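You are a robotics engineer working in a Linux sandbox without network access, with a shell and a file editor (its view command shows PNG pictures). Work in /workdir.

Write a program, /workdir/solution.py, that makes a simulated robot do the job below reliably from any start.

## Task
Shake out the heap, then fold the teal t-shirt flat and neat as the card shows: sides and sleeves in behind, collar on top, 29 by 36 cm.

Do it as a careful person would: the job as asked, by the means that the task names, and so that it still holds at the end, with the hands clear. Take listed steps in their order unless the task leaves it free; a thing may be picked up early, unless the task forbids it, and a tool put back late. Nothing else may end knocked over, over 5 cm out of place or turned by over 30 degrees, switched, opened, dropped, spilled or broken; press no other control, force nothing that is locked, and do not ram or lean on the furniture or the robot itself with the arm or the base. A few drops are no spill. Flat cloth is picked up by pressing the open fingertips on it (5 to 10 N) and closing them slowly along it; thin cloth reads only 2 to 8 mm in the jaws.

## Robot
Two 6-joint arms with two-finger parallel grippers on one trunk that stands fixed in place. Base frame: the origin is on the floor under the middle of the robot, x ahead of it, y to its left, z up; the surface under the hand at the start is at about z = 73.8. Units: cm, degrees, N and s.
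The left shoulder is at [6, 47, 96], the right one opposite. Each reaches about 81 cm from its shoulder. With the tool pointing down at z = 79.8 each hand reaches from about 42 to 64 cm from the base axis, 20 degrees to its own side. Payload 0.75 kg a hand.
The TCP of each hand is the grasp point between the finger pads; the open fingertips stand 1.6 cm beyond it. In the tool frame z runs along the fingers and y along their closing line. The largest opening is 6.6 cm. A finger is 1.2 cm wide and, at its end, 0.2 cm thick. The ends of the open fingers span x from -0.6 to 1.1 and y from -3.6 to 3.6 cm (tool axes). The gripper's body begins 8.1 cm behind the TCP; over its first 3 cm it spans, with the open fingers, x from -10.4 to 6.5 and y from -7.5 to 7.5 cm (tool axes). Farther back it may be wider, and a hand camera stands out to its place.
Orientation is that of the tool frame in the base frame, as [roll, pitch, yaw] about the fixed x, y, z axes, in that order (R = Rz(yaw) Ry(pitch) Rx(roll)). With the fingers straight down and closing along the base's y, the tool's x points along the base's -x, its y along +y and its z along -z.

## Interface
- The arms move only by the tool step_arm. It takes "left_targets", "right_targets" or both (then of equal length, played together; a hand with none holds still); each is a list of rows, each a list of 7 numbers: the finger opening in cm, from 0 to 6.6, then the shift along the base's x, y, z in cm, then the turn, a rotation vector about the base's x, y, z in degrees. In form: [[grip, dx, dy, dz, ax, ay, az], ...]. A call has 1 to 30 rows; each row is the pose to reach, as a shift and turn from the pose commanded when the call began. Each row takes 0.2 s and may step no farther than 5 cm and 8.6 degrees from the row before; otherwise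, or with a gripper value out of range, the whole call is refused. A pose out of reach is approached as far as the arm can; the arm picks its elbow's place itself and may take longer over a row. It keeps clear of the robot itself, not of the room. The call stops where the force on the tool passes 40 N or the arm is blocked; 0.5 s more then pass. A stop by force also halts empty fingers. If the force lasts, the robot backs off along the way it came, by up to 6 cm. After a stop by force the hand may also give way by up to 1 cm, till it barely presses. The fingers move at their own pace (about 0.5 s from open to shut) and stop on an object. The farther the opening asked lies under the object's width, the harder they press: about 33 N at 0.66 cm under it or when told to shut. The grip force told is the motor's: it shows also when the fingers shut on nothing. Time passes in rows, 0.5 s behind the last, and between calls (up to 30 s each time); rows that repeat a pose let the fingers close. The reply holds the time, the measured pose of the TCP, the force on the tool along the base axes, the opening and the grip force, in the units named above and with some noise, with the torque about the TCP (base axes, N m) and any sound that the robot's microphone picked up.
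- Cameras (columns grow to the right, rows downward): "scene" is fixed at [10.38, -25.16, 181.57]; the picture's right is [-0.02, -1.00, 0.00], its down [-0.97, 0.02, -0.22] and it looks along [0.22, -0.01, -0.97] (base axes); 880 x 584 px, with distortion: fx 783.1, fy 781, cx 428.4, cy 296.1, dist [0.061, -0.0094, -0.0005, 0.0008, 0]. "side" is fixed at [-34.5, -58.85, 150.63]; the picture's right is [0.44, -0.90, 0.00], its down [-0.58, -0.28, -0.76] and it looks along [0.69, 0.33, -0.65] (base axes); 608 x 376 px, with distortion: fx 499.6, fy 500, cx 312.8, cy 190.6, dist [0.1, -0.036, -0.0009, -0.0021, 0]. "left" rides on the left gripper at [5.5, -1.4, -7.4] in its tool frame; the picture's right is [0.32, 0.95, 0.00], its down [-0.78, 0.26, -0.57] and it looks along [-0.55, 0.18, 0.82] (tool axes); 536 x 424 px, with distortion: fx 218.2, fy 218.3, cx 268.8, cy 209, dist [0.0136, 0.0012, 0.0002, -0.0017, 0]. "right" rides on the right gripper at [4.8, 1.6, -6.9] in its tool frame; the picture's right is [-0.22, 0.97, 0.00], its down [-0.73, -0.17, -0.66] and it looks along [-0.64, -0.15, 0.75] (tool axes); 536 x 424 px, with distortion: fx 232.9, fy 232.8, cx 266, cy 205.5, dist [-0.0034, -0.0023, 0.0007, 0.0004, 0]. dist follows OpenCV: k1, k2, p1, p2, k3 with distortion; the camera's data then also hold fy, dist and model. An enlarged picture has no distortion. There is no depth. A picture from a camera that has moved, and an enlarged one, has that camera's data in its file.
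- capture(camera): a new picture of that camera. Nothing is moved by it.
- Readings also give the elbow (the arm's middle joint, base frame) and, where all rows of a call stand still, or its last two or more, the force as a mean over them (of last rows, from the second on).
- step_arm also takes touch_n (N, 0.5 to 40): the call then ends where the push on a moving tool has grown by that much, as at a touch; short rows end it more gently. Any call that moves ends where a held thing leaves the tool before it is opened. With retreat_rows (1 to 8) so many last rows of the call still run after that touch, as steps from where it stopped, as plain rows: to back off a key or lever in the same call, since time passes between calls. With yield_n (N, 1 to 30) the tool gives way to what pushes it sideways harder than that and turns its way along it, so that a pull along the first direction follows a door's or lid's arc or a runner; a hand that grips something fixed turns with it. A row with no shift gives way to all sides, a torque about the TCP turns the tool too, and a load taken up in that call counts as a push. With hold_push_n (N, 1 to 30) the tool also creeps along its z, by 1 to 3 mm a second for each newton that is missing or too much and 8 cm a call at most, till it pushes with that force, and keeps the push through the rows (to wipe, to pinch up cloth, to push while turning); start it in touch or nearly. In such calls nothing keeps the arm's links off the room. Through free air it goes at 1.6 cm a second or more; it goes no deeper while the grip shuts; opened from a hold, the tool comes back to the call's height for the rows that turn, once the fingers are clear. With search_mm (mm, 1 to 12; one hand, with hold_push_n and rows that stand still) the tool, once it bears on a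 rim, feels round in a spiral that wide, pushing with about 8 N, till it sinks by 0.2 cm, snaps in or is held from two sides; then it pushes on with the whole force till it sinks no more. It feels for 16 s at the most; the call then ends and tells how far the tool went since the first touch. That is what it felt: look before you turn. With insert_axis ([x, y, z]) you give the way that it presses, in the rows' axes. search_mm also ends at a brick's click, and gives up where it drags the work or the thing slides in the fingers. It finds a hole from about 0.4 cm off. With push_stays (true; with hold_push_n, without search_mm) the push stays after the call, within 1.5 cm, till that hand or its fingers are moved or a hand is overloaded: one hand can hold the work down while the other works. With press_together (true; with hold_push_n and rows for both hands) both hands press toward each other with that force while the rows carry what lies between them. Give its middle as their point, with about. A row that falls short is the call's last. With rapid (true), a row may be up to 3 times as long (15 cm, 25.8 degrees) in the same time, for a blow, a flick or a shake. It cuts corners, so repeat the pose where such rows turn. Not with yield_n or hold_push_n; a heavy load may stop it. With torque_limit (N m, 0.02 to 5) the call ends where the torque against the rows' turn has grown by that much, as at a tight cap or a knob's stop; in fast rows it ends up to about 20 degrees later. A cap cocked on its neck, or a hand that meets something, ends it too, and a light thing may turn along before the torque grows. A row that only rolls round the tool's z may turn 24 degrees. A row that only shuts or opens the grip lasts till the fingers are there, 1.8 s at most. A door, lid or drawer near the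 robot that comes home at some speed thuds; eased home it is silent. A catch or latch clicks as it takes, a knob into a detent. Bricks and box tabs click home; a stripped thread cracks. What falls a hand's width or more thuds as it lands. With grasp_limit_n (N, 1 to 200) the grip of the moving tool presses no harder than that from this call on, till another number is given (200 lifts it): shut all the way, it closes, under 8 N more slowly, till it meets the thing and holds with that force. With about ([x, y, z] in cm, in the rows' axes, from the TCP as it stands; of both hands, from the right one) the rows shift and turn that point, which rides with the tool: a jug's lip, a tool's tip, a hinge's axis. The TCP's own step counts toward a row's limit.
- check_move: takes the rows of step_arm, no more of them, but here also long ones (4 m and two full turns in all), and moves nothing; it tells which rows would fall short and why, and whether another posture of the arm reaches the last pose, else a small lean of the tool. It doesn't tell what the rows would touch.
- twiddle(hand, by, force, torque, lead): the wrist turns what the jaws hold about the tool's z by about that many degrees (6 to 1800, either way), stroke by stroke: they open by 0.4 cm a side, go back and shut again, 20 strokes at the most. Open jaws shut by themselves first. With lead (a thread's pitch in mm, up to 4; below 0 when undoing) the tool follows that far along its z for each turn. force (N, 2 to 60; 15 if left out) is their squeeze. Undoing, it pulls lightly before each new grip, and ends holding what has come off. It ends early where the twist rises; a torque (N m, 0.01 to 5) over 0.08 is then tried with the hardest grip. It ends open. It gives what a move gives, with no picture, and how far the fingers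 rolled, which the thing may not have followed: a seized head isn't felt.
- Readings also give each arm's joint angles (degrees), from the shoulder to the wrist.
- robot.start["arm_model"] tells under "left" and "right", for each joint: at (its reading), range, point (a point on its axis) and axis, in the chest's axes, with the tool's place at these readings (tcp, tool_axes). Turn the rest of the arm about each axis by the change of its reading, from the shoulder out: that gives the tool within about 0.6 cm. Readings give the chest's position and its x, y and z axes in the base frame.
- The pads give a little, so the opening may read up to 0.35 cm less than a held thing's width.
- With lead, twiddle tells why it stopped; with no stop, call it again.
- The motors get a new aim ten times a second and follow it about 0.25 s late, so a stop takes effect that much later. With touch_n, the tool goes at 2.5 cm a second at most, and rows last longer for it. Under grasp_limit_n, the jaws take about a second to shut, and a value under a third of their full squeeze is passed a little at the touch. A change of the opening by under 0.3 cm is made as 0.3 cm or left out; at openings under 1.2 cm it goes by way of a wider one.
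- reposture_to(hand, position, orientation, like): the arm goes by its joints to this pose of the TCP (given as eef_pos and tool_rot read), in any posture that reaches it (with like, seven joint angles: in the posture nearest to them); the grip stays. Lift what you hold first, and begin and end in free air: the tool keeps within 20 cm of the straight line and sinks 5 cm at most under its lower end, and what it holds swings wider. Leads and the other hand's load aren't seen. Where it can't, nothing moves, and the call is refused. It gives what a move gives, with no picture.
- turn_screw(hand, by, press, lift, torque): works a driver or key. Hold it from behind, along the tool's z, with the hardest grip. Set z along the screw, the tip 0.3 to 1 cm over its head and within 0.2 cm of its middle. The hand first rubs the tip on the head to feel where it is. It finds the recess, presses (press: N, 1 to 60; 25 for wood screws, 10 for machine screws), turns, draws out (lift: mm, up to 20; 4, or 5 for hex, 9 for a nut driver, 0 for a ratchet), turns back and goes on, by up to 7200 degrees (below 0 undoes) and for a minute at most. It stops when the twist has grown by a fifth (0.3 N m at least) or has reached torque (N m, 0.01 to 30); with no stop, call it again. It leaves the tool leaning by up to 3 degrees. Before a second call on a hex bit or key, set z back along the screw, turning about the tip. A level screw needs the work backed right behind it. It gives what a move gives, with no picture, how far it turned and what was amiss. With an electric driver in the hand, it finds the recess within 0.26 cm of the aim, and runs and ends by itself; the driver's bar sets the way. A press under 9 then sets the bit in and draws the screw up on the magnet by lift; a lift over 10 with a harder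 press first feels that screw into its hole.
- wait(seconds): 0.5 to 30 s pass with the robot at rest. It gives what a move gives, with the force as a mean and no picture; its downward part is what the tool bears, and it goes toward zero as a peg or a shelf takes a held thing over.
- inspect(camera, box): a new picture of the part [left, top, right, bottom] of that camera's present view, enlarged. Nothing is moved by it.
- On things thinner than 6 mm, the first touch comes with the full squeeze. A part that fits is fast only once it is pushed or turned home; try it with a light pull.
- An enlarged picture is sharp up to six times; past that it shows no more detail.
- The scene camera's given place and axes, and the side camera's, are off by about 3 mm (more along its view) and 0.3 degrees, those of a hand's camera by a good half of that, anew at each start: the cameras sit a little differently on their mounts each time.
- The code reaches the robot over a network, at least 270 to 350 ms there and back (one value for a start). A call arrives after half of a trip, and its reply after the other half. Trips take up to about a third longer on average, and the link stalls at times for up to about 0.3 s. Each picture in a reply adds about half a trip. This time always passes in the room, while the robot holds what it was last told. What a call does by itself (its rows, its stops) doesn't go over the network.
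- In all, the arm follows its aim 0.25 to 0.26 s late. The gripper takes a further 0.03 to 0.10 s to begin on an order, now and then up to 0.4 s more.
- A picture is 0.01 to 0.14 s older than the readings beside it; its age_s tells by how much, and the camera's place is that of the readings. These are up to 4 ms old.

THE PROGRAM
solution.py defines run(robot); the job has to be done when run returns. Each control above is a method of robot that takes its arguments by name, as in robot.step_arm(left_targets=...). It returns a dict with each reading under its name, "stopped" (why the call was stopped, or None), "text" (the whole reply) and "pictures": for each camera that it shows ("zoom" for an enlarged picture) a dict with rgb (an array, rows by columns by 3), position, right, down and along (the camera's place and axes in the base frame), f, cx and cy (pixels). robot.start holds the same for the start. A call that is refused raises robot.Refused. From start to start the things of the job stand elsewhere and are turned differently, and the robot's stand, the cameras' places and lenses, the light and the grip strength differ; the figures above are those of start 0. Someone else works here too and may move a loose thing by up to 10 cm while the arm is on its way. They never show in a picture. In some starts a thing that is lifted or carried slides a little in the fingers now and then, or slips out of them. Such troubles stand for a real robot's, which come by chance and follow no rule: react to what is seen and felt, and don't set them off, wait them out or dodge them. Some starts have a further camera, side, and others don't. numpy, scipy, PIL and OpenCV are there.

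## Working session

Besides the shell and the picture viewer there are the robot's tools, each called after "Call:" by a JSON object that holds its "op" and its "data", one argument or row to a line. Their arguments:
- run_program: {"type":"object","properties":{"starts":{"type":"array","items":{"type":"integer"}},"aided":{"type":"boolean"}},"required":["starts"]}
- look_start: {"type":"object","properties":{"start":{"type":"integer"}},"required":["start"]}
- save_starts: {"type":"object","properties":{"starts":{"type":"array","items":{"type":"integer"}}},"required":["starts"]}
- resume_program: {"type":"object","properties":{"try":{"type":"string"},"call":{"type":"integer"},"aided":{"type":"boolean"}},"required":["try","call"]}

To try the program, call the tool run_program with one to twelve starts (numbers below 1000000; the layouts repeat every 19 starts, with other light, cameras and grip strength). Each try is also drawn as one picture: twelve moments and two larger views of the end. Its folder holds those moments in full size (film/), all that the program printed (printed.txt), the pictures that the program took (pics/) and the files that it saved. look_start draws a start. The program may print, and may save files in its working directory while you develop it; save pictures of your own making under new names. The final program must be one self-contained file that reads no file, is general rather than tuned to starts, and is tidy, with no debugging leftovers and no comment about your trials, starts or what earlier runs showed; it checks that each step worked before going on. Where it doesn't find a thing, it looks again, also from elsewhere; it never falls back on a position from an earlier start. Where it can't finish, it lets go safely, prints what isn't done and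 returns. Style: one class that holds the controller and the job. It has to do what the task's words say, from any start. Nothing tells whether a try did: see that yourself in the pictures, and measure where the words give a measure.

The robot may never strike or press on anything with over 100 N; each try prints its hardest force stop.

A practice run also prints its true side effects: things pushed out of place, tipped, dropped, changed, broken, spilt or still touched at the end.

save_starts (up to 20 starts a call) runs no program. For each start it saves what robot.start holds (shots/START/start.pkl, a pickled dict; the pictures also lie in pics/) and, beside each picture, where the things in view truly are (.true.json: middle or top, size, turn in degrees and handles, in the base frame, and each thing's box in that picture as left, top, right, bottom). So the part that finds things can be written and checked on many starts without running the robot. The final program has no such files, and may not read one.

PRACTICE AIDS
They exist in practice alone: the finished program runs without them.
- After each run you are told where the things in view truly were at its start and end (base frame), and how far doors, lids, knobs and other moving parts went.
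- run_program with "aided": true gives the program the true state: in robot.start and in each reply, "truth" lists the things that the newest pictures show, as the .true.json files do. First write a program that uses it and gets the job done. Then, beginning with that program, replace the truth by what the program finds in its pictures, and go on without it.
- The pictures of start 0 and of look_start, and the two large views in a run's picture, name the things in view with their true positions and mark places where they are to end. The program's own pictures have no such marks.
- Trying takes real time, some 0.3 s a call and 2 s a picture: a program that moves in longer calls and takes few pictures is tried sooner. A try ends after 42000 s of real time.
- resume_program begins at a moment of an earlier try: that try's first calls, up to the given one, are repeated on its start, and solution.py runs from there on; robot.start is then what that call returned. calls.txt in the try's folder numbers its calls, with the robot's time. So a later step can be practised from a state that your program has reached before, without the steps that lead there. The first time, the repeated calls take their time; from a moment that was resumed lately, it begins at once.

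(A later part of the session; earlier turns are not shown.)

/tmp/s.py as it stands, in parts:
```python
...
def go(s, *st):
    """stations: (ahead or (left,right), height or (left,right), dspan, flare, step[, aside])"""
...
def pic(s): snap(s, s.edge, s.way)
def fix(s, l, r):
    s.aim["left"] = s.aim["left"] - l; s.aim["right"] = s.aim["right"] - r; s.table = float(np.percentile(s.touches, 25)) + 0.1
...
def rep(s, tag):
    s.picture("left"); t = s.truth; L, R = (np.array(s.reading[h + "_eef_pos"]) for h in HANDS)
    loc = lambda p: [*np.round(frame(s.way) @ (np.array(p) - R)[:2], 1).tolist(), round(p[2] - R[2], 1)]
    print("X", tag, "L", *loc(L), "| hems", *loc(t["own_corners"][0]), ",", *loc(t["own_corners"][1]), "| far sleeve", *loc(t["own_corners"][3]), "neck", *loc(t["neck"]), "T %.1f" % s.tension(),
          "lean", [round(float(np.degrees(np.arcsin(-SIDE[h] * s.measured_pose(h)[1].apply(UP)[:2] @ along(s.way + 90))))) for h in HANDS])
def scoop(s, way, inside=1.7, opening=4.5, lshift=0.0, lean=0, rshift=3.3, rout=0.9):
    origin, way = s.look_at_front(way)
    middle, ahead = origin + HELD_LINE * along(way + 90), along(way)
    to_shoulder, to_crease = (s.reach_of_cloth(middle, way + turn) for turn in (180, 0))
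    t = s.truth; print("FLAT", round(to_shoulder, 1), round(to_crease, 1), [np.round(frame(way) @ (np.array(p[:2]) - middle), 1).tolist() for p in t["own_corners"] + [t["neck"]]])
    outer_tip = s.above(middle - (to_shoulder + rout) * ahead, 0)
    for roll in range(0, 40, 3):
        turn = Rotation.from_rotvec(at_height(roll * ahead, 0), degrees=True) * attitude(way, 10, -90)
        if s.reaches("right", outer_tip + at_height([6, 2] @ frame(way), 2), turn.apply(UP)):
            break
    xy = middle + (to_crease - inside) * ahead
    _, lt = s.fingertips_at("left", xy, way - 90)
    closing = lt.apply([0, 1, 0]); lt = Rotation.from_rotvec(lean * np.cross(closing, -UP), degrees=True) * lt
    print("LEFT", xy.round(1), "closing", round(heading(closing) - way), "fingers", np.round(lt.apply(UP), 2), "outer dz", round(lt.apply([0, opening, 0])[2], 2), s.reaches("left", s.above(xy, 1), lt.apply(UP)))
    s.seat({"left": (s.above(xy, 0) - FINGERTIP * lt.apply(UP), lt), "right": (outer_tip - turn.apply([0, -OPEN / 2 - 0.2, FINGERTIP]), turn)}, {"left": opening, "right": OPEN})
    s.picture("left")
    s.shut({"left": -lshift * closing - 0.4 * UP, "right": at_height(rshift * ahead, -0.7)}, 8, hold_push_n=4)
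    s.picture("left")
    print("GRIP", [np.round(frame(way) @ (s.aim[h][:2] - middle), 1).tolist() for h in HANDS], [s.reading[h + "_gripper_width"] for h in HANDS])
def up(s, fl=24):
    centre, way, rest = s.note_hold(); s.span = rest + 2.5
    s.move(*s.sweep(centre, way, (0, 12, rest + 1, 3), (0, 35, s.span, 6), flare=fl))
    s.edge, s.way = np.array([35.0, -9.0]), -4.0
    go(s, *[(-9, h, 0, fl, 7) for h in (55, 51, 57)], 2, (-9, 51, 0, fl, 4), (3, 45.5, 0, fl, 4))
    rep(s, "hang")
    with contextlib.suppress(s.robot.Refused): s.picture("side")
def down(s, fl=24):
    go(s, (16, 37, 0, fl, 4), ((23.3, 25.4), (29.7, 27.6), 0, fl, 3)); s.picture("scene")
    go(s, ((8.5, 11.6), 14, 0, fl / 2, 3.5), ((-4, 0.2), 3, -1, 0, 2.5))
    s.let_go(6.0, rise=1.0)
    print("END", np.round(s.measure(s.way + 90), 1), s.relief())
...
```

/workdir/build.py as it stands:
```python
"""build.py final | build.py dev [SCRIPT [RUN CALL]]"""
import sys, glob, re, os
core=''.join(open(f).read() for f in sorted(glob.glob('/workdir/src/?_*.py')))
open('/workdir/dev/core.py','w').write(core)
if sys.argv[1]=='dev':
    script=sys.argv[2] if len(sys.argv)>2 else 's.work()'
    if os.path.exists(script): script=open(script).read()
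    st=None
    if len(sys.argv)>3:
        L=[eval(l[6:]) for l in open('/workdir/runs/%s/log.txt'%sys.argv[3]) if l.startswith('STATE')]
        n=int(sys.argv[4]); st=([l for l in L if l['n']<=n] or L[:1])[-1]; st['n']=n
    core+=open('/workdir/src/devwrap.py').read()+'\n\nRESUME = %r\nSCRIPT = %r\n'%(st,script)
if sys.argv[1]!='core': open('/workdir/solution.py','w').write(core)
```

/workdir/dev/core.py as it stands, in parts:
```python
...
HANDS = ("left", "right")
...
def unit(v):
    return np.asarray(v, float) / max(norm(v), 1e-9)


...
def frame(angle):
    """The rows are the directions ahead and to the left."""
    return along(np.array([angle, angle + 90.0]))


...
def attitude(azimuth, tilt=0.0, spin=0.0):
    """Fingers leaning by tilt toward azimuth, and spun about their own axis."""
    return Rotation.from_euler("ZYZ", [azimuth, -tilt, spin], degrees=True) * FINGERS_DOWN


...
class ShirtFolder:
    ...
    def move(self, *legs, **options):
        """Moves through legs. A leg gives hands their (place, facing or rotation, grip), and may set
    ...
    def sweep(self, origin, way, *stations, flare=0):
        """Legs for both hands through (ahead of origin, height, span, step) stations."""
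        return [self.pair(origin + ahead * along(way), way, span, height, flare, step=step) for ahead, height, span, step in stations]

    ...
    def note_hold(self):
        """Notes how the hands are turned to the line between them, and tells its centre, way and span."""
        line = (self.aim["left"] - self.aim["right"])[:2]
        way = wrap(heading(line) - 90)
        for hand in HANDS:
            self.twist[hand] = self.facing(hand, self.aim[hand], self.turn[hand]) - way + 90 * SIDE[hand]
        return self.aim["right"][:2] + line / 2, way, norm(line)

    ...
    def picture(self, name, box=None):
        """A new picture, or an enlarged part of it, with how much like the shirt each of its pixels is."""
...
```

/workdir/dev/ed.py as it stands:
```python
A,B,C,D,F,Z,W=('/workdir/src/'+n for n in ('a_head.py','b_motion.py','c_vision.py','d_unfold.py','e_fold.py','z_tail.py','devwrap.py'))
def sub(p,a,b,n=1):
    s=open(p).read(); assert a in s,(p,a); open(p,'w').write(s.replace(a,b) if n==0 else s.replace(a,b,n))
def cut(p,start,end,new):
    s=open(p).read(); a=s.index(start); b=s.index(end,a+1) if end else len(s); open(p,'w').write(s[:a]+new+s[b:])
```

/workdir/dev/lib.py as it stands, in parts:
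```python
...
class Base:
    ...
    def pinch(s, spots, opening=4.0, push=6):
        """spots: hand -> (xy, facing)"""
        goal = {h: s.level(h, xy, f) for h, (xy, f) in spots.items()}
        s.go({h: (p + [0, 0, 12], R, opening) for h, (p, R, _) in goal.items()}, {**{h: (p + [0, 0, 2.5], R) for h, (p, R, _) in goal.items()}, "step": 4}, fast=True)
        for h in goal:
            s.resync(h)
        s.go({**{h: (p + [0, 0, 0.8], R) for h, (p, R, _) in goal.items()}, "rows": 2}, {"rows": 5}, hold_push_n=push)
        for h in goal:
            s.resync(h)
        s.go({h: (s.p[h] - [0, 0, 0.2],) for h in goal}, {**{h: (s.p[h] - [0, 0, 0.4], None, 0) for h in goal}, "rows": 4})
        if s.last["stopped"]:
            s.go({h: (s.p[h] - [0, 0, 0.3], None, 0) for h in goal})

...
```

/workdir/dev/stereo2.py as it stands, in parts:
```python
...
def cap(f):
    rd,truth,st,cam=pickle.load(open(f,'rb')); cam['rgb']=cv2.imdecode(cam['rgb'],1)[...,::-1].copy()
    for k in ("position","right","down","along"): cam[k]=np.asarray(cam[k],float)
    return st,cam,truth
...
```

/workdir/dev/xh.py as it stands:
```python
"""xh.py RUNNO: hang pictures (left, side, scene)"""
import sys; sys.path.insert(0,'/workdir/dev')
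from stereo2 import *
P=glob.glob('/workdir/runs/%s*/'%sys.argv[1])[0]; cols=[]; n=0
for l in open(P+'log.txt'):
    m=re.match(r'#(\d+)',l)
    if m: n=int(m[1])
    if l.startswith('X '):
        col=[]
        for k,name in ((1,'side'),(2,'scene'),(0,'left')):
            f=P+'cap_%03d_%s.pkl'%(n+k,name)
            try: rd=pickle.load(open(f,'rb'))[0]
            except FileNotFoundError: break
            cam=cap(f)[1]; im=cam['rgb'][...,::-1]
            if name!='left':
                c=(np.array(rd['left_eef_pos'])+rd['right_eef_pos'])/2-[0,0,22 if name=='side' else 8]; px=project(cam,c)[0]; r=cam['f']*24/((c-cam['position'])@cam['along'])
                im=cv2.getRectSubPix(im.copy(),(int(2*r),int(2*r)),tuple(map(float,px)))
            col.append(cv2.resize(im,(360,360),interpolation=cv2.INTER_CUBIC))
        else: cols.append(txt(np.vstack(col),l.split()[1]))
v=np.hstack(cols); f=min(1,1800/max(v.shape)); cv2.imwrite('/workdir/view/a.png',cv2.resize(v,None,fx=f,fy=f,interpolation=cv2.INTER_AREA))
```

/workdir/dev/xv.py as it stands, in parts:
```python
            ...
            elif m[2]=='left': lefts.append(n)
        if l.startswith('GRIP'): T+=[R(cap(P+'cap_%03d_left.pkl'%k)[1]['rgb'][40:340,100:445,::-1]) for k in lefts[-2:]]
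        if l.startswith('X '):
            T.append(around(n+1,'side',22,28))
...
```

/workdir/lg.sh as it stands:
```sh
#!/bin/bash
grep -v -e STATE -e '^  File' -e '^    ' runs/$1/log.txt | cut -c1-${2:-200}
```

View /workdir/view/a.png

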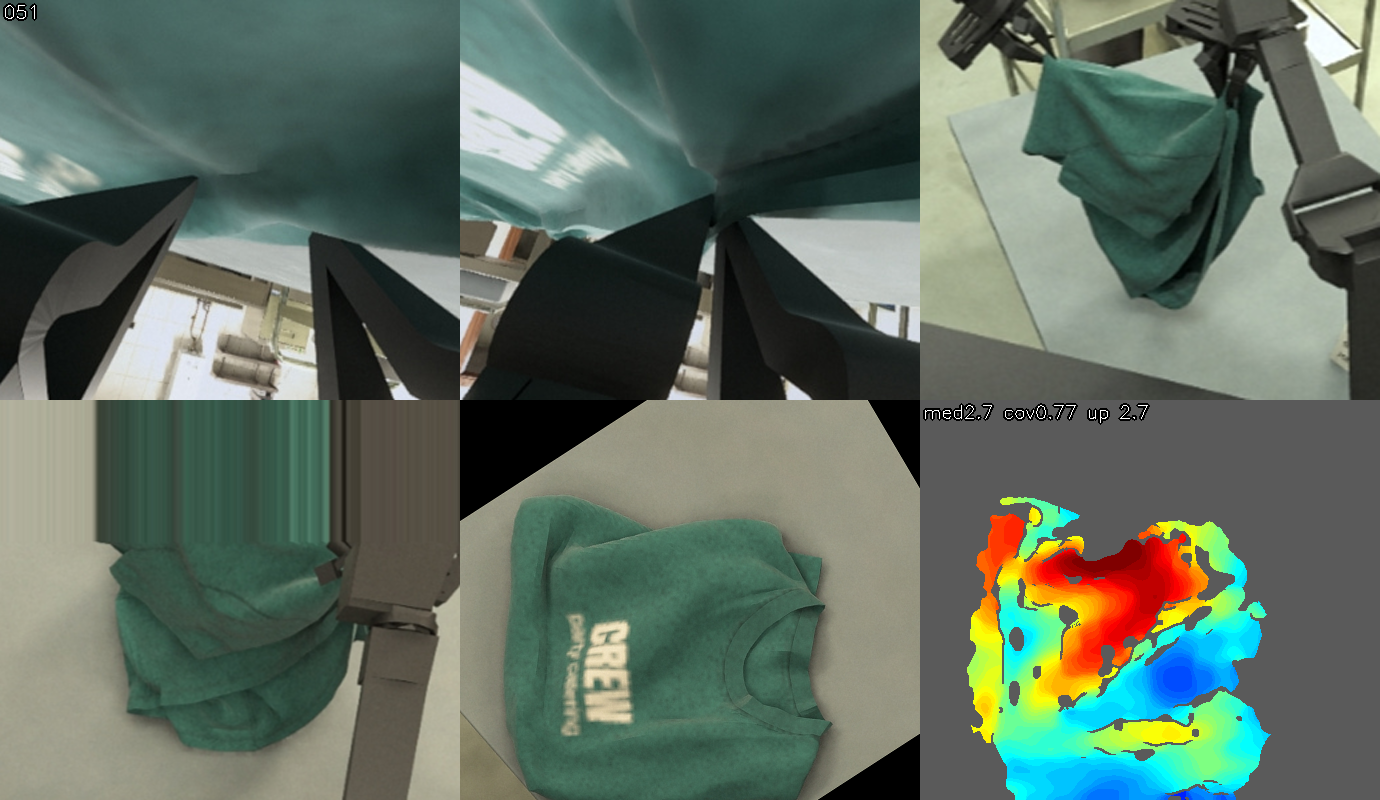

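```bash
cd /workdir && for r in 043_start8 048_start8 050_start8 051_start8 044_start14 044_start16 044_start9; do echo $r; ./lg.sh $r 170 | awk '/^< note_hold/{buf=$0; n=0; next} /step_arm/{if(n<3){buf=buf"\n"$0; n++}} END{print buf}'; done; cat dev/s_x.py > /tmp/s.py; cat >> /tmp/s.py <<'E'
scoop(s, 22.0, inside=1.7, lshift=2.0, rshift=3.0); up(s)
for d in (2.5, 5):
    go(s, (3, 45.5, d, 24, 1), (3, 49, d, 24, 7), (3, 45.5, d, 24, 7), 2); rep(s, "d%d" % d)
s.picture("side"); s.span += 4
down(s)
E
sed -i "s/        if l.startswith('X '):/        if l.startswith('X ') and glob.glob(P+'cap_%03d_scene.pkl'%(n+3)):/" dev/xv.py
python3 build.py dev /tmp/s.py 035_start8 98
```

```text
043_start8
< note_hold [[48.16, 0.55], -63.16, 23.72]
#112 step_arm 26/139 t=253.2 | l [59.8 5.7 104.8] e[-0.1 -0.8 -3.3] F[-0.8 -1.1 -1.2] w0.35 g34 | r [37.5 -5.2 106.0] e[1.1 0.2 -2.0] F[2.7 1.8 -1.2] w0.42 g33
#113 step_arm 53/192 t=259.0 | l [61.1 2.6 99.4] e[-0.0 0.3 -1.4] F[-3.4 3.5 -2.0] w0.35 g33 | r [59.4 -23.6 100.4] e[0.1 0.3 -0.4] F[-2.0 -0.8 -1.1] w0.40 g33
#114 step_arm 38/230 t=262.4 | l [36.9 4.3 75.8] e[1.0 0.7 -0.2] F[3.3 -4.0 7.7] w0.33 g33 | r [34.6 -21.4 76.5] e[0.4 0.2 0.4] F[-0.1 1.0 1.0] w0.40 g33
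048_start8
< note_hold [[48.92, -0.42], -66.25, 24.13]
#114 step_arm 26/149 t=254.4 | l [60.4 3.6 104.8] e[-0.7 -1.3 -3.3] F[0.7 -0.4 -1.1] w0.25 g33 | r [37.5 -5.7 106.4] e[0.7 0.1 -1.7] F[1.4 0.4 -2.6] w0.35 g33
#115 step_arm 35/184 t=258.7 | l [38.5 3.5 118.1] e[-0.5 -0.6 -0.5] F[0.0 1.5 0.0] w0.23 g33 | r [37.3 -22.5 118.7] e[0.3 0.0 0.1] F[-2.7 -1.8 -2.6] w0.33 g33
#118 step_arm 20/212 t=262.3 | l [58.4 2.0 102.1] e[-0.8 -0.7 -0.7] F[-0.8 -0.6 -0.1] w0.23 g32 | r [59.5 -24.1 100.5] e[0.1 -0.1 -0.2] F[-1.6 -0.9 -1.4] w0.33 g33
050_start8
< note_hold [[49.82, 0.17], -64.87, 20.93]
#116 step_arm 31/186 t=256.4 | l [60.4 4.7 104.7] e[0.0 -0.5 -3.4] F[0.3 -1.0 -1.2] w0.40 g33 | r [40.2 -4.7 106.2] e[1.0 0.1 -1.9] F[1.8 0.7 -2.2] w0.55 g33
#117 step_arm 46/233 t=260.5 | l [39.1 2.8 117.9] e[0.3 0.4 -0.7] F[-2.5 3.0 -1.9] w0.40 g33 | r [37.5 -20.8 118.5] e[0.3 0.1 -0.1] F[-2.3 -2.4 -3.6] w0.55 g33
#120 step_arm 27/268 t=264.1 | l [59.1 1.3 101.7] e[0.1 0.2 -1.1] F[-2.9 2.0 -0.6] w0.40 g33 | r [59.7 -22.3 100.5] e[0.2 0.2 -0.2] F[-0.1 0.1 0.7] w0.55 g33
051_start8
< note_hold [[48.22, -0.73], -65.71, 23.27]
#114 step_arm 25/146 t=254.0 | l [59.3 3.3 104.6] e[-0.7 -1.3 -3.5] F[1.2 -0.9 -1.0] w0.40 g33 | r [37.2 -5.9 106.3] e[0.8 0.1 -1.8] F[1.7 0.5 -2.5] w0.35 g33
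#115 step_arm 37/182 t=258.0 | l [38.5 3.2 118.1] e[-0.4 -0.5 -0.5] F[-0.8 2.6 -1.2] w0.40 g33 | r [37.4 -21.9 118.7] e[0.3 0.1 0.1] F[-2.7 -1.8 -2.7] w0.33 g33
#118 step_arm 23/214 t=261.6 | l [58.4 1.5 102.2] e[-0.7 -0.7 -0.6] F[0.0 -1.2 0.3] w0.40 g32 | r [59.5 -23.5 100.3] e[0.1 0.1 -0.4] F[-3.2 -1.6 -2.0] w0.33 g33
044_start14
< note_hold [[46.94, 4.66], -73.33, 26.04]
#134 step_arm 23/4086 t=322.4 | l [60.4 8.2 106.2] e[-0.2 -0.6 -3.2] F[-1.6 -1.2 -1.2] w0.44 g22 | r [34.6 0.5 107.4] e[1.3 -0.0 -1.9] F[2.1 0.2 -2.3] w0.42 g22
#135 step_arm 45/4131 t=328.3 | l [60.6 3.7 101.4] e[-0.2 0.2 -1.1] F[-3.5 2.9 -1.6] w0.40 g22 | r [60.0 -24.6 100.9] e[-0.0 0.5 -0.3] F[-6.4 -1.8 -2.3] w0.42 g22
#136 step_arm 37/4169 t=331.7 | l [35.3 5.2 77.0] e[0.3 0.4 -0.3] F[3.6 -5.0 4.9] w0.40 g22 | r [35.7 -22.5 77.8] e[0.1 0.4 0.4] F[2.1 4.2 0.9] w0.42 g22
044_start16
< note_hold [[47.58, 5.18], -73.0, 26.95]
#126 step_arm 41/3654 t=272.6 | l [61.0 8.1 106.3] e[-0.6 -1.4 -2.0] F[-1.7 -2.7 0.4] w0.34 g33 | r [35.1 0.8 106.4] e[1.6 -0.1 -2.0] F[3.8 1.1 -2.4] w0.44 g33
#127 step_arm 74/3728 t=278.5 | l [60.0 3.4 100.6] e[-0.8 -0.6 -1.0] F[-5.0 1.4 -1.7] w0.34 g33 | r [59.7 -24.5 100.2] e[-0.3 1.0 -0.1] F[-5.6 0.5 -2.1] w0.42 g32
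#128 step_arm 57/3785 t=281.9 | l [34.7 5.2 76.3] e[-0.3 -0.0 -0.1] F[2.5 -9.1 3.0] w0.34 g33 | r [35.5 -22.4 77.0] e[-0.1 0.9 0.7] F[1.5 8.9 0.4] w0.44 g34
044_start9
< note_hold [[48.03, 4.89], -71.89, 26.6]
#157 step_arm 30/4298 t=356.4 | l [62.1 8.9 105.3] e[0.2 -0.5 -3.2] F[1.6 -2.2 -1.8] w0.30 g33 | r [35.4 0.7 106.6] e[1.2 0.3 -1.9] F[2.9 2.9 -0.1] w0.35 g33
#158 step_arm 53/4351 t=362.3 | l [60.4 3.9 100.5] e[-0.3 0.1 -1.2] F[-4.2 2.9 -1.8] w0.30 g33 | r [60.5 -25.1 100.1] e[0.4 0.3 -0.3] F[2.4 1.5 0.7] w0.35 g33
#159 step_arm 34/4384 t=365.8 | l [35.6 5.8 76.0] e[0.6 0.7 -0.5] F[3.7 -3.6 4.9] w0.30 g33 | r [36.0 -23.0 77.0] e[0.4 0.2 0.5] F[1.8 1.8 1.0] w0.35 g33
```

Call:
{"op": "resume_program", "data": {
  "try": "035_start8",
  "call": 98,
  "aided": true
}}

```text
start 8: the program ran to its end; ended at 279 s after 34 calls; force stops 0; side effects: none; picture: runs/052_start8/film.png
truly, at the start (base frame, cm): teal t-shirt middle [36.6, -7.2, 77.5], its own corners (two of the hem, then the upper outer ends) [[29.8, -0.7, 73.5], [38.7, -6.8, 73.2], [21.9, -9.5, 74.2], [36.6, 1.9, 73.2]], the middle of its top edge [41.4, -17.6, 73.5], 12% lying open; folding card middle [32.0, -56.7, 82.9], turned -118.0 degrees
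truly, at the end (base frame, cm): teal t-shirt middle [41.7, -5.0, 74.5], its own corners (two of the hem, then the upper outer ends) [[50.9, -22.7, 73.2], [35.2, -22.2, 73.4], [44.3, -9.2, 73.7], [43.7, -8.0, 73.2]], the middle of its top edge [37.6, -20.1, 74.3], 29% lying open; folding card middle [32.0, -56.7, 82.9], turned -118.0 degrees
FLAT 17.9 15.1 [[-14.0, -26.5], [-15.8, 14.0], [0.1, 16.5], [-1.1, -33.6], [-17.9, -9.9]]
LEFT [60.8  5.6] closing 28 fingers [ 0.53 -0.4  -0.74] outer dz 0.0 True
GRIP [[10.9, -0.6], [-12.3, -0.5]] [0.42, 0.4]
X hang L -0.6 25.0 -0.3 | hems 2.7 -3.0 -33.1 , -2.0 -3.9 -10.8 | far sleeve 7.1 11.0 -43.7 neck 3.1 -1.5 -8.4 T -0.6 lean [24, 0]
X d2 L -0.8 26.8 -0.6 | hems 0.9 -2.4 -33.1 , -1.4 -3.3 -10.9 | far sleeve 2.9 11.9 -44.0 neck 2.8 -1.3 -8.5 T -1.3 lean [22, 0]
X d5 L -1.1 28.4 -0.8 | hems 1.2 -1.9 -33.1 , -1.3 -2.9 -11.0 | far sleeve 2.6 12.3 -43.8 neck 2.9 -1.1 -8.5 T 3.0 lean [21, 1]
END [32.2 33.1 -6.4  0.9] 2.499999999999999
```

```bash
cd /workdir; python3 dev/xv.py 052
```

```text
(no output)
```

View /workdir/view/a.png

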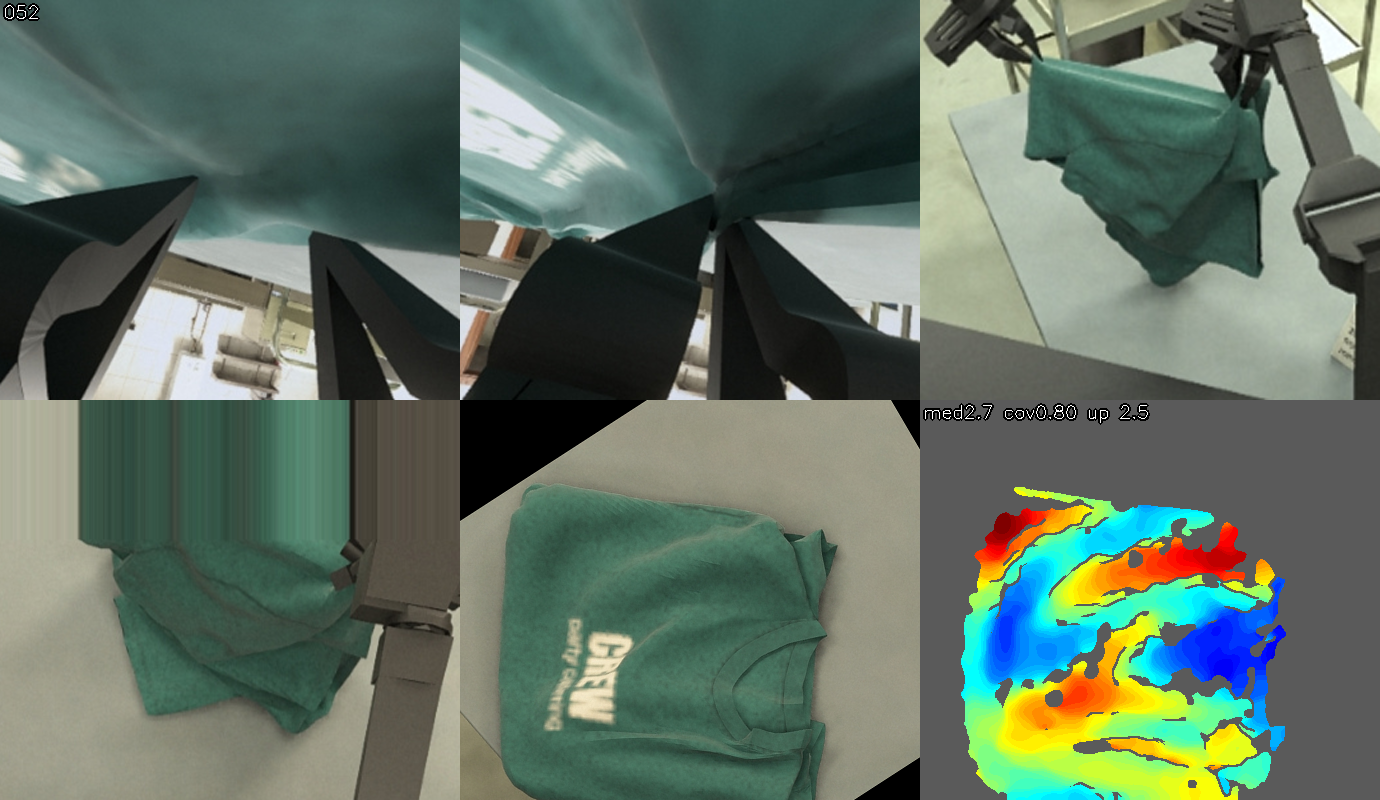

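```bash
cd /workdir && cat >> dev/s_x.py <<'E'
def slide(s, d, limit):
    line = unit((s.aim["left"] - s.aim["right"]) * [1, 1, 0])
    s.move({"right": (s.aim["right"] - d * line, s.turn["right"]), "step": 0.8}, {"rows": 1}, grasp_limit_n=limit)
    s.span += d
    return "%.1f_%d_w%.2f_g%.1f" % (s.span, limit, s.reading["right_gripper_width"], s.reading["right_grip_force"])
E
cat dev/s_x.py > /tmp/s.py; cat >> /tmp/s.py <<'E'
fix(s, [-0.3, 0.3, -2.7], [-0.1, -0.5, -1.3])
up(s)
for d in (0.1, 1.5, 1.5, 1.5, 1.5):
    rep(s, slide(s, d, 4)); s.picture("side"); s.picture("scene")
E
python3 build.py dev /tmp/s.py 044_start22 143
```

```text
(no output)
```

Call:
{"op": "resume_program", "data": {
  "try": "044_start22",
  "call": 143,
  "aided": true
}}

```text
start 22: the program ran to its end; ended at 364 s after 24 calls; force stops 0; side effects: crew shirt is still touched; picture: runs/053_start22/film.png
truly, at the start (base frame, cm): teal t-shirt middle [38.3, -3.2, 79.4], its own corners (two of the hem, then the upper outer ends) [[31.3, 3.0, 75.4], [40.4, -2.7, 75.1], [23.7, -6.1, 76.1], [37.9, 5.9, 75.1]], the middle of its top edge [43.6, -13.3, 75.4], 12% lying open
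truly, at the end (base frame, cm): teal t-shirt middle [38.5, -6.1, 99.7], its own corners (two of the hem, then the upper outer ends) [[33.3, 3.5, 75.2], [33.2, 0.2, 86.9], [34.2, -17.1, 99.8], [42.2, -13.7, 75.1]], the middle of its top edge [37.5, -29.6, 108.0], 12% lying open
X hang L 0.1 27.5 -0.2 | hems -3.8 6.0 -30.8 , -2.9 3.4 -15.5 | far sleeve 5.8 8.3 -45.2 neck 0.9 -3.2 -11.2 T 0.8 lean [22, 5]
X 28.8_4_w0.61_g4.8 L 0.0 27.5 -0.3 | hems -5.5 6.0 -30.3 , -2.7 3.4 -15.5 | far sleeve 4.8 8.6 -45.8 neck 0.3 -3.5 -11.5 T 1.0 lean [22, 5]
X 30.3_4_w0.73_g6.5 L -0.4 28.4 0.2 | hems -5.4 6.4 -30.3 , -2.8 4.1 -15.4 | far sleeve 4.5 10.4 -45.5 neck 0.4 -3.1 -11.8 T 2.9 lean [22, 5]
X 31.8_4_w0.75_g2.7 L -0.6 29.6 0.1 | hems -5.7 30.3 -45.4 , -5.2 23.6 -33.2 | far sleeve 4.5 12.2 -45.5 neck 0.5 -2.5 -12.7 T 3.4 lean [22, 5]
X 33.3_4_w0.79_g3.9 L -0.6 30.4 0.1 | hems -5.7 29.3 -45.4 , -5.3 26.5 -33.6 | far sleeve 4.7 13.3 -45.5 neck 0.7 -2.3 -12.7 T 7.1 lean [23, 5]
X 34.8_4_w0.84_g5.7 L -0.9 31.0 0.0 | hems -5.7 30.6 -45.5 , -5.5 27.3 -33.7 | far sleeve 4.4 14.0 -45.6 neck 0.8 -2.2 -12.7 T 8.6 lean [23, 5]
```

```bash
cd /workdir; python3 dev/xh.py 053
```

```text
(no output)
```

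View /workdir/view/a.png

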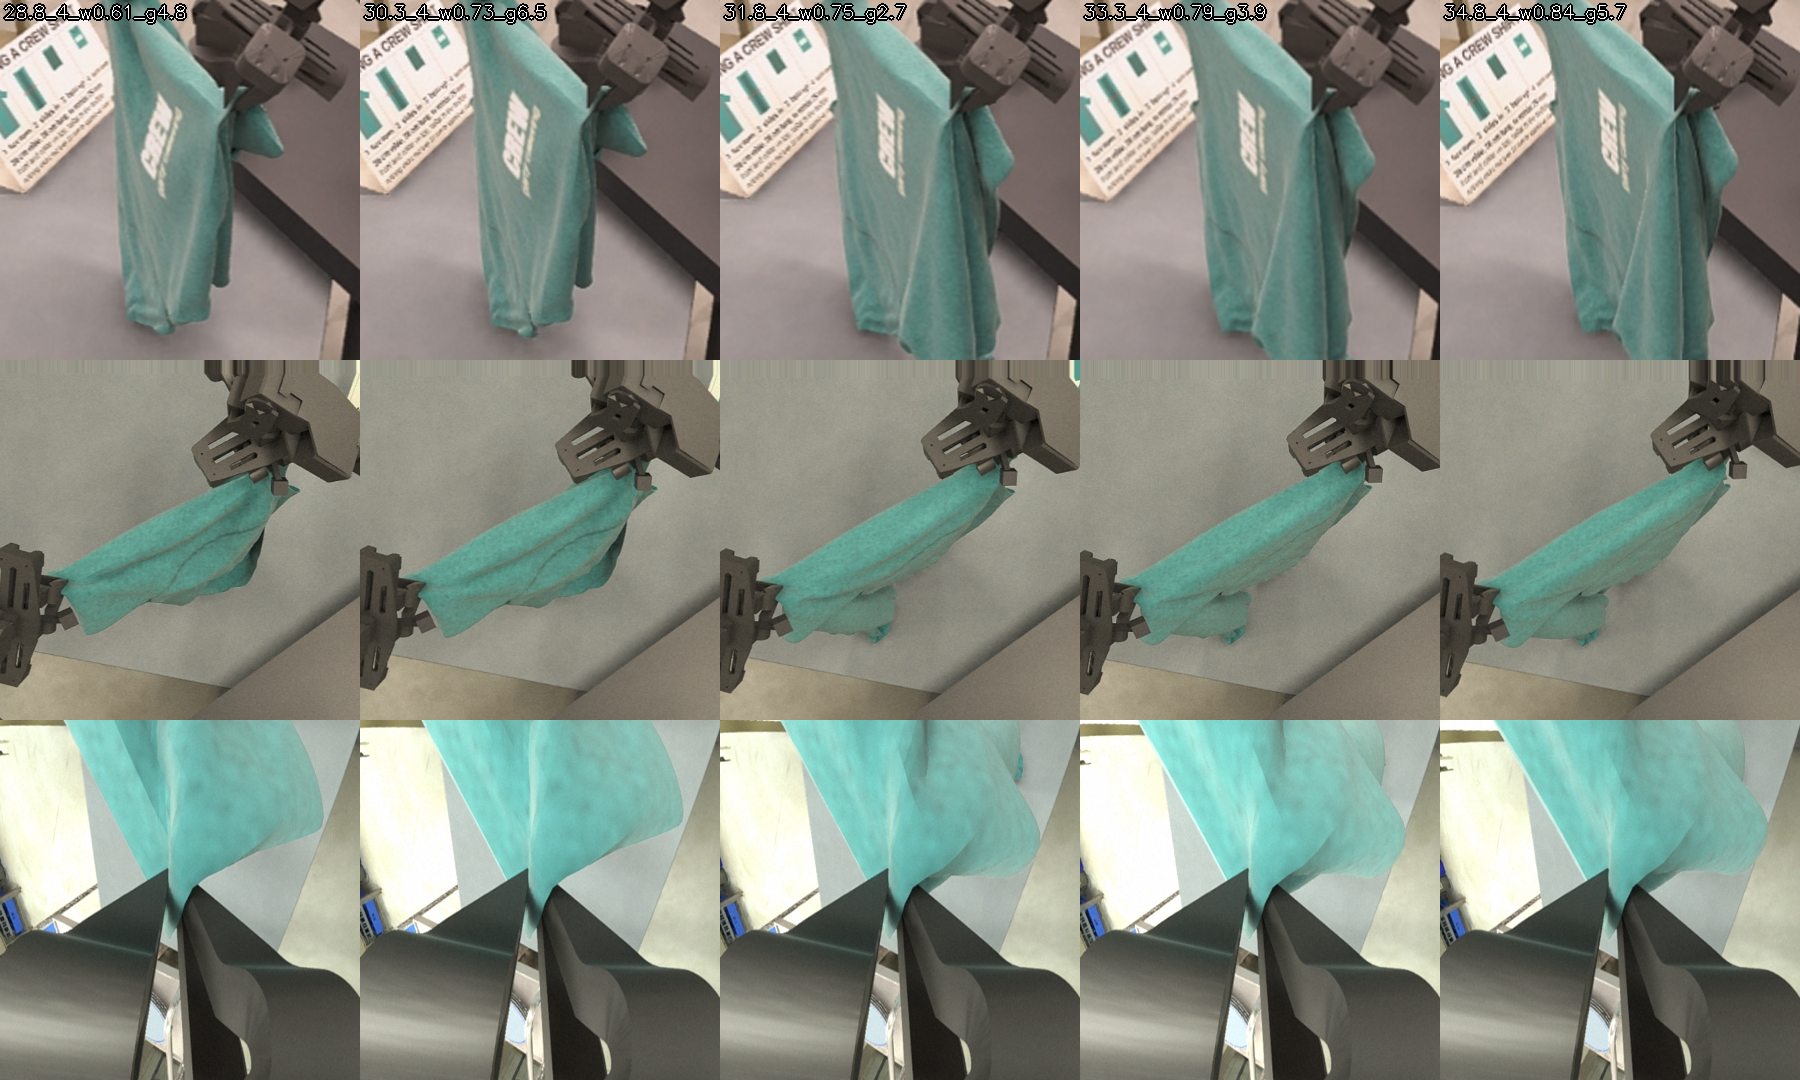

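```bash
cd /workdir && python3 - <<'E'
import sys; sys.path.insert(0,'dev')
from ed import *
X='/workdir/dev/s_x.py'
sub(X,"rshift=3.3, rout=0.9):","rshift=3.3, rout=0.9, rlean=10, push=4):")
sub(X,"attitude(way, 10, -90)","attitude(way, rlean, -90)")
sub(X,"hold_push_n=4)\n    s.picture(\"left\")","hold_push_n=push)\n    s.picture(\"left\"); s.picture(\"right\")")
sub(X,"    s.picture(\"left\")\n    s.shut","    s.picture(\"left\"); s.picture(\"right\")\n    s.shut")
sub(X,"[s.reading[h + \"_gripper_width\"] for h in HANDS])\ndef up","[s.reading[h + \"_gripper_width\"] for h in HANDS], [np.round(frame(way) @ (np.array(p[:2]) - middle), 1).tolist() for p in s.truth[\"own_corners\"] + [s.truth[\"neck\"]]])\ndef up")
sub(X,"def up(s, fl=24):\n    centre, way, rest = s.note_hold(); s.span = rest + 2.5","def up(s, fl=24, extra=4):\n    centre, way, rest = s.note_hold(); s.span = rest + extra")
V='/workdir/dev/xv.py'
sub(V,"T+=[R(cap(P+'cap_%03d_left.pkl'%k)[1]['rgb'][40:340,100:445,::-1]) for k in lefts[-2:]]","T+=[np.vstack([cap(glob.glob(P+'cap_%03d_*.pkl'%(k+j))[0])[1]['rgb'][70:270,38:498,::-1] for k in lefts[-2:]]) for j in (0,1)]")
E
cat dev/s_x.py > /tmp/s.py; cat >> /tmp/s.py <<'E'
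scoop(s, 22.0, inside=1.7, lshift=1.8, rshift=3.0, rlean=3); up(s); down(s)
E
python3 build.py dev /tmp/s.py 035_start8 98
```

```text
(no output)
```

Call:
{"op": "resume_program", "data": {
  "try": "035_start8",
  "call": 98,
  "aided": true
}}

```text
start 8: the program ran to its end; ended at 273 s after 30 calls; force stops 0; side effects: none; picture: runs/054_start8/film.png
truly, at the start (base frame, cm): teal t-shirt middle [36.6, -7.2, 77.5], its own corners (two of the hem, then the upper outer ends) [[29.8, -0.7, 73.5], [38.7, -6.8, 73.2], [21.9, -9.5, 74.2], [36.6, 1.9, 73.2]], the middle of its top edge [41.4, -17.6, 73.5], 12% lying open; folding card middle [32.0, -56.7, 82.9], turned -118.0 degrees
truly, at the end (base frame, cm): teal t-shirt middle [43.4, -7.4, 74.4], its own corners (two of the hem, then the upper outer ends) [[54.2, -23.8, 73.2], [38.9, -24.8, 73.7], [45.8, -9.0, 73.8], [43.0, -10.3, 73.3]], the middle of its top edge [43.4, -23.1, 74.3], 28% lying open; folding card middle [32.0, -56.7, 82.9], turned -118.0 degrees
FLAT 17.9 15.1 [[-14.0, -26.5], [-15.8, 14.0], [0.1, 16.5], [-1.1, -33.6], [-17.9, -9.9]]
LEFT [60.8  5.6] closing 28 fingers [ 0.53 -0.4  -0.74] outer dz 0.0 True
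GRIP [[11.1, -1.0], [-12.4, -0.7]] [0.42, 0.45] [[-13.9, -26.3], [-15.9, 11.8], [1.1, 16.2], [-1.1, -33.6], [-16.6, -9.3]]
X hang L -0.4 26.2 -0.1 | hems 3.4 -4.4 -31.4 , -2.4 -3.6 -10.7 | far sleeve 6.8 10.3 -43.2 neck 2.4 -1.8 -7.6 T 0.7 lean [22, 0]
END [30.6 33.8 -2.4  0.7] 2.4
```

```bash
cd /workdir; python3 dev/xv.py 054; ./lg.sh 054_start8 190 | sed -n '/^LEFT/,/^GRIP/p' | grep step_arm
```

```text
#102 step_arm 3/6 t=234.7 | l [59.0 5.8 79.4] e[-1.0 -0.4 0.9] F[-1.0 0.4 0.8] w4.40 g0 | r [34.4 -6.0 79.5] e[-0.2 0.3 0.4] F[0.4 0.2 1.2] w6.60 g0
#105 step_arm 3/11 t=237.3 | l [57.7 5.3 76.3] e[-1.0 -0.3 0.8] F[0.8 -0.1 0.5] w4.40 g0 | r [34.6 -6.8 76.5] e[-0.4 0.4 0.4] F[1.1 0.2 1.1] w6.60 g0
#106 step_arm 21/32 t=239.7 | l [59.6 5.1 75.0] e[0.8 -0.6 -1.4] F[-3.5 2.7 3.6] w4.40 g0 | r [35.0 -7.2 74.6] e[-0.0 -0.0 -1.9] F[-5.2 -5.8 14.3] w6.60 g1
#109 step_arm 43/85 t=244.2 | l [59.2 3.7 74.8] e[0.7 0.1 0.0] F[-3.3 2.6 4.6] w0.42 g33 | r [37.7 -5.8 74.6] e[-0.1 0.2 0.4] F[-0.9 0.3 5.0] w0.62 g14
#110 step_arm 23/108 t=246.1 | l [58.5 3.6 77.4] e[-0.6 -0.1 -2.5] F[3.1 -2.5 -2.3] w0.42 g33 | r [37.5 -6.5 78.0] e[-0.2 -0.8 -1.6] F[1.2 0.5 -1.7] w0.45 g33
```

View /workdir/view/a.png

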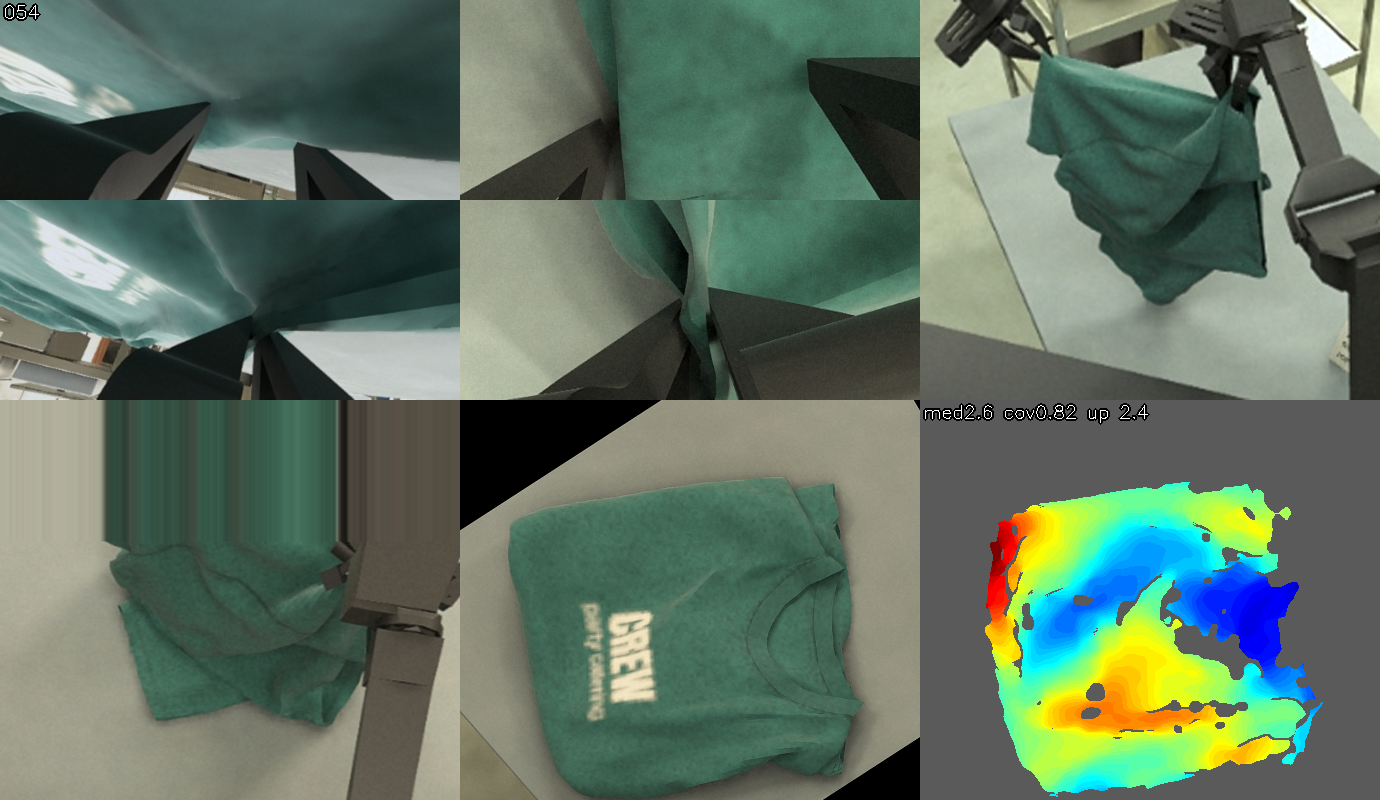

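```bash
cd /workdir && cat dev/s_x.py > /tmp/s.py; cat >> /tmp/s.py <<'E'
fix(s, [-0.3, 0.3, -2.7], [-0.1, -0.5, -1.3])
centre, way, rest = s.note_hold(); s.span = rest + 3.5
s.move(*s.sweep(centre, way, (0, 12, rest + 1, 3), (0, 35, s.span, 6), flare=24))
s.edge, s.way = np.array([35.0, -9.0]), -4.0
def st(a, h, drop, step=7, fl=24): return (a, (h - drop / 2, h + drop / 2), np.sqrt(s.span ** 2 - drop ** 2) - s.span, fl, step)
for drop in (-9, 9, 16):
    go(s, st(-4, 55, drop), st(-4, 50, drop), st(-4, 55, drop), 3); rep(s, "drop%d" % drop); s.picture("side"); s.picture("scene")
go(s, st(-7, 50, 12, 4), st(3, 45, 12, 4), st(16, 36, 10, 4), st(22, 32, 5, 3), ((24.8, 26.1), (28.2, 26.9), 0, 24, 3)); pic(s)
go(s, ((10.7, 12.6), 14, 0, 12, 3.5), ((-1, 1.6), 3, -1, 0, 2.5)); pic(s)
E
python3 build.py dev /tmp/s.py 044_start22 143
```

```text
(no output)
```

Call:
{"op": "resume_program", "data": {
  "try": "044_start22",
  "call": 143,
  "aided": true
}}

```text
start 22: the program ran to its end; ended at 366 s after 21 calls; force stops 0; side effects: crew shirt is still touched; picture: runs/055_start22/film.png
truly, at the start (base frame, cm): teal t-shirt middle [38.3, -3.2, 79.4], its own corners (two of the hem, then the upper outer ends) [[31.3, 3.0, 75.4], [40.4, -2.7, 75.1], [23.7, -6.1, 76.1], [37.9, 5.9, 75.1]], the middle of its top edge [43.6, -13.3, 75.4], 12% lying open
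truly, at the end (base frame, cm): teal t-shirt middle [45.5, -8.8, 76.6], its own corners (two of the hem, then the upper outer ends) [[45.5, -20.2, 75.7], [45.0, -17.8, 76.3], [48.6, -14.5, 75.9], [48.8, -20.0, 76.1]], the middle of its top edge [46.3, -26.4, 75.4], 27% lying open; folding card middle [36.0, -61.6, 84.8], turned -149.0 degrees
X drop-9 L 0.2 27.0 8.1 | hems -4.0 8.5 -29.5 , -2.3 5.9 -14.4 | far sleeve 5.0 18.7 -43.0 neck 1.4 -1.3 -11.2 T -0.7 lean [40, 10]
X drop9 L 0.3 27.1 -9.5 | hems -5.5 4.6 -29.8 , -2.5 1.5 -16.6 | far sleeve 4.3 -4.2 -46.9 neck -1.6 -2.6 -9.7 T 2.0 lean [26, 29]
X drop16 L 0.2 23.5 -15.9 | hems -4.5 2.4 -30.2 , -3.6 0.6 -16.5 | far sleeve 1.6 -4.9 -46.3 neck -1.9 -2.2 -9.2 T 0.2 lean [22, 37]
```

```bash
cd /workdir; python3 dev/xs.py 055 2>/dev/null; cp view/a.png view/b.png; python3 dev/xh.py 055; python3 - <<'E'
import cv2,numpy as np
a,b=cv2.imread('/workdir/view/a.png')[:720],cv2.imread('/workdir/view/b.png'); f=a.shape[1]/b.shape[1]
cv2.imwrite('/workdir/view/a.png',np.vstack([a,cv2.resize(b,(a.shape[1],int(b.shape[0]*f)),interpolation=cv2.INTER_AREA)]))
E
```

```text
(no output)
```

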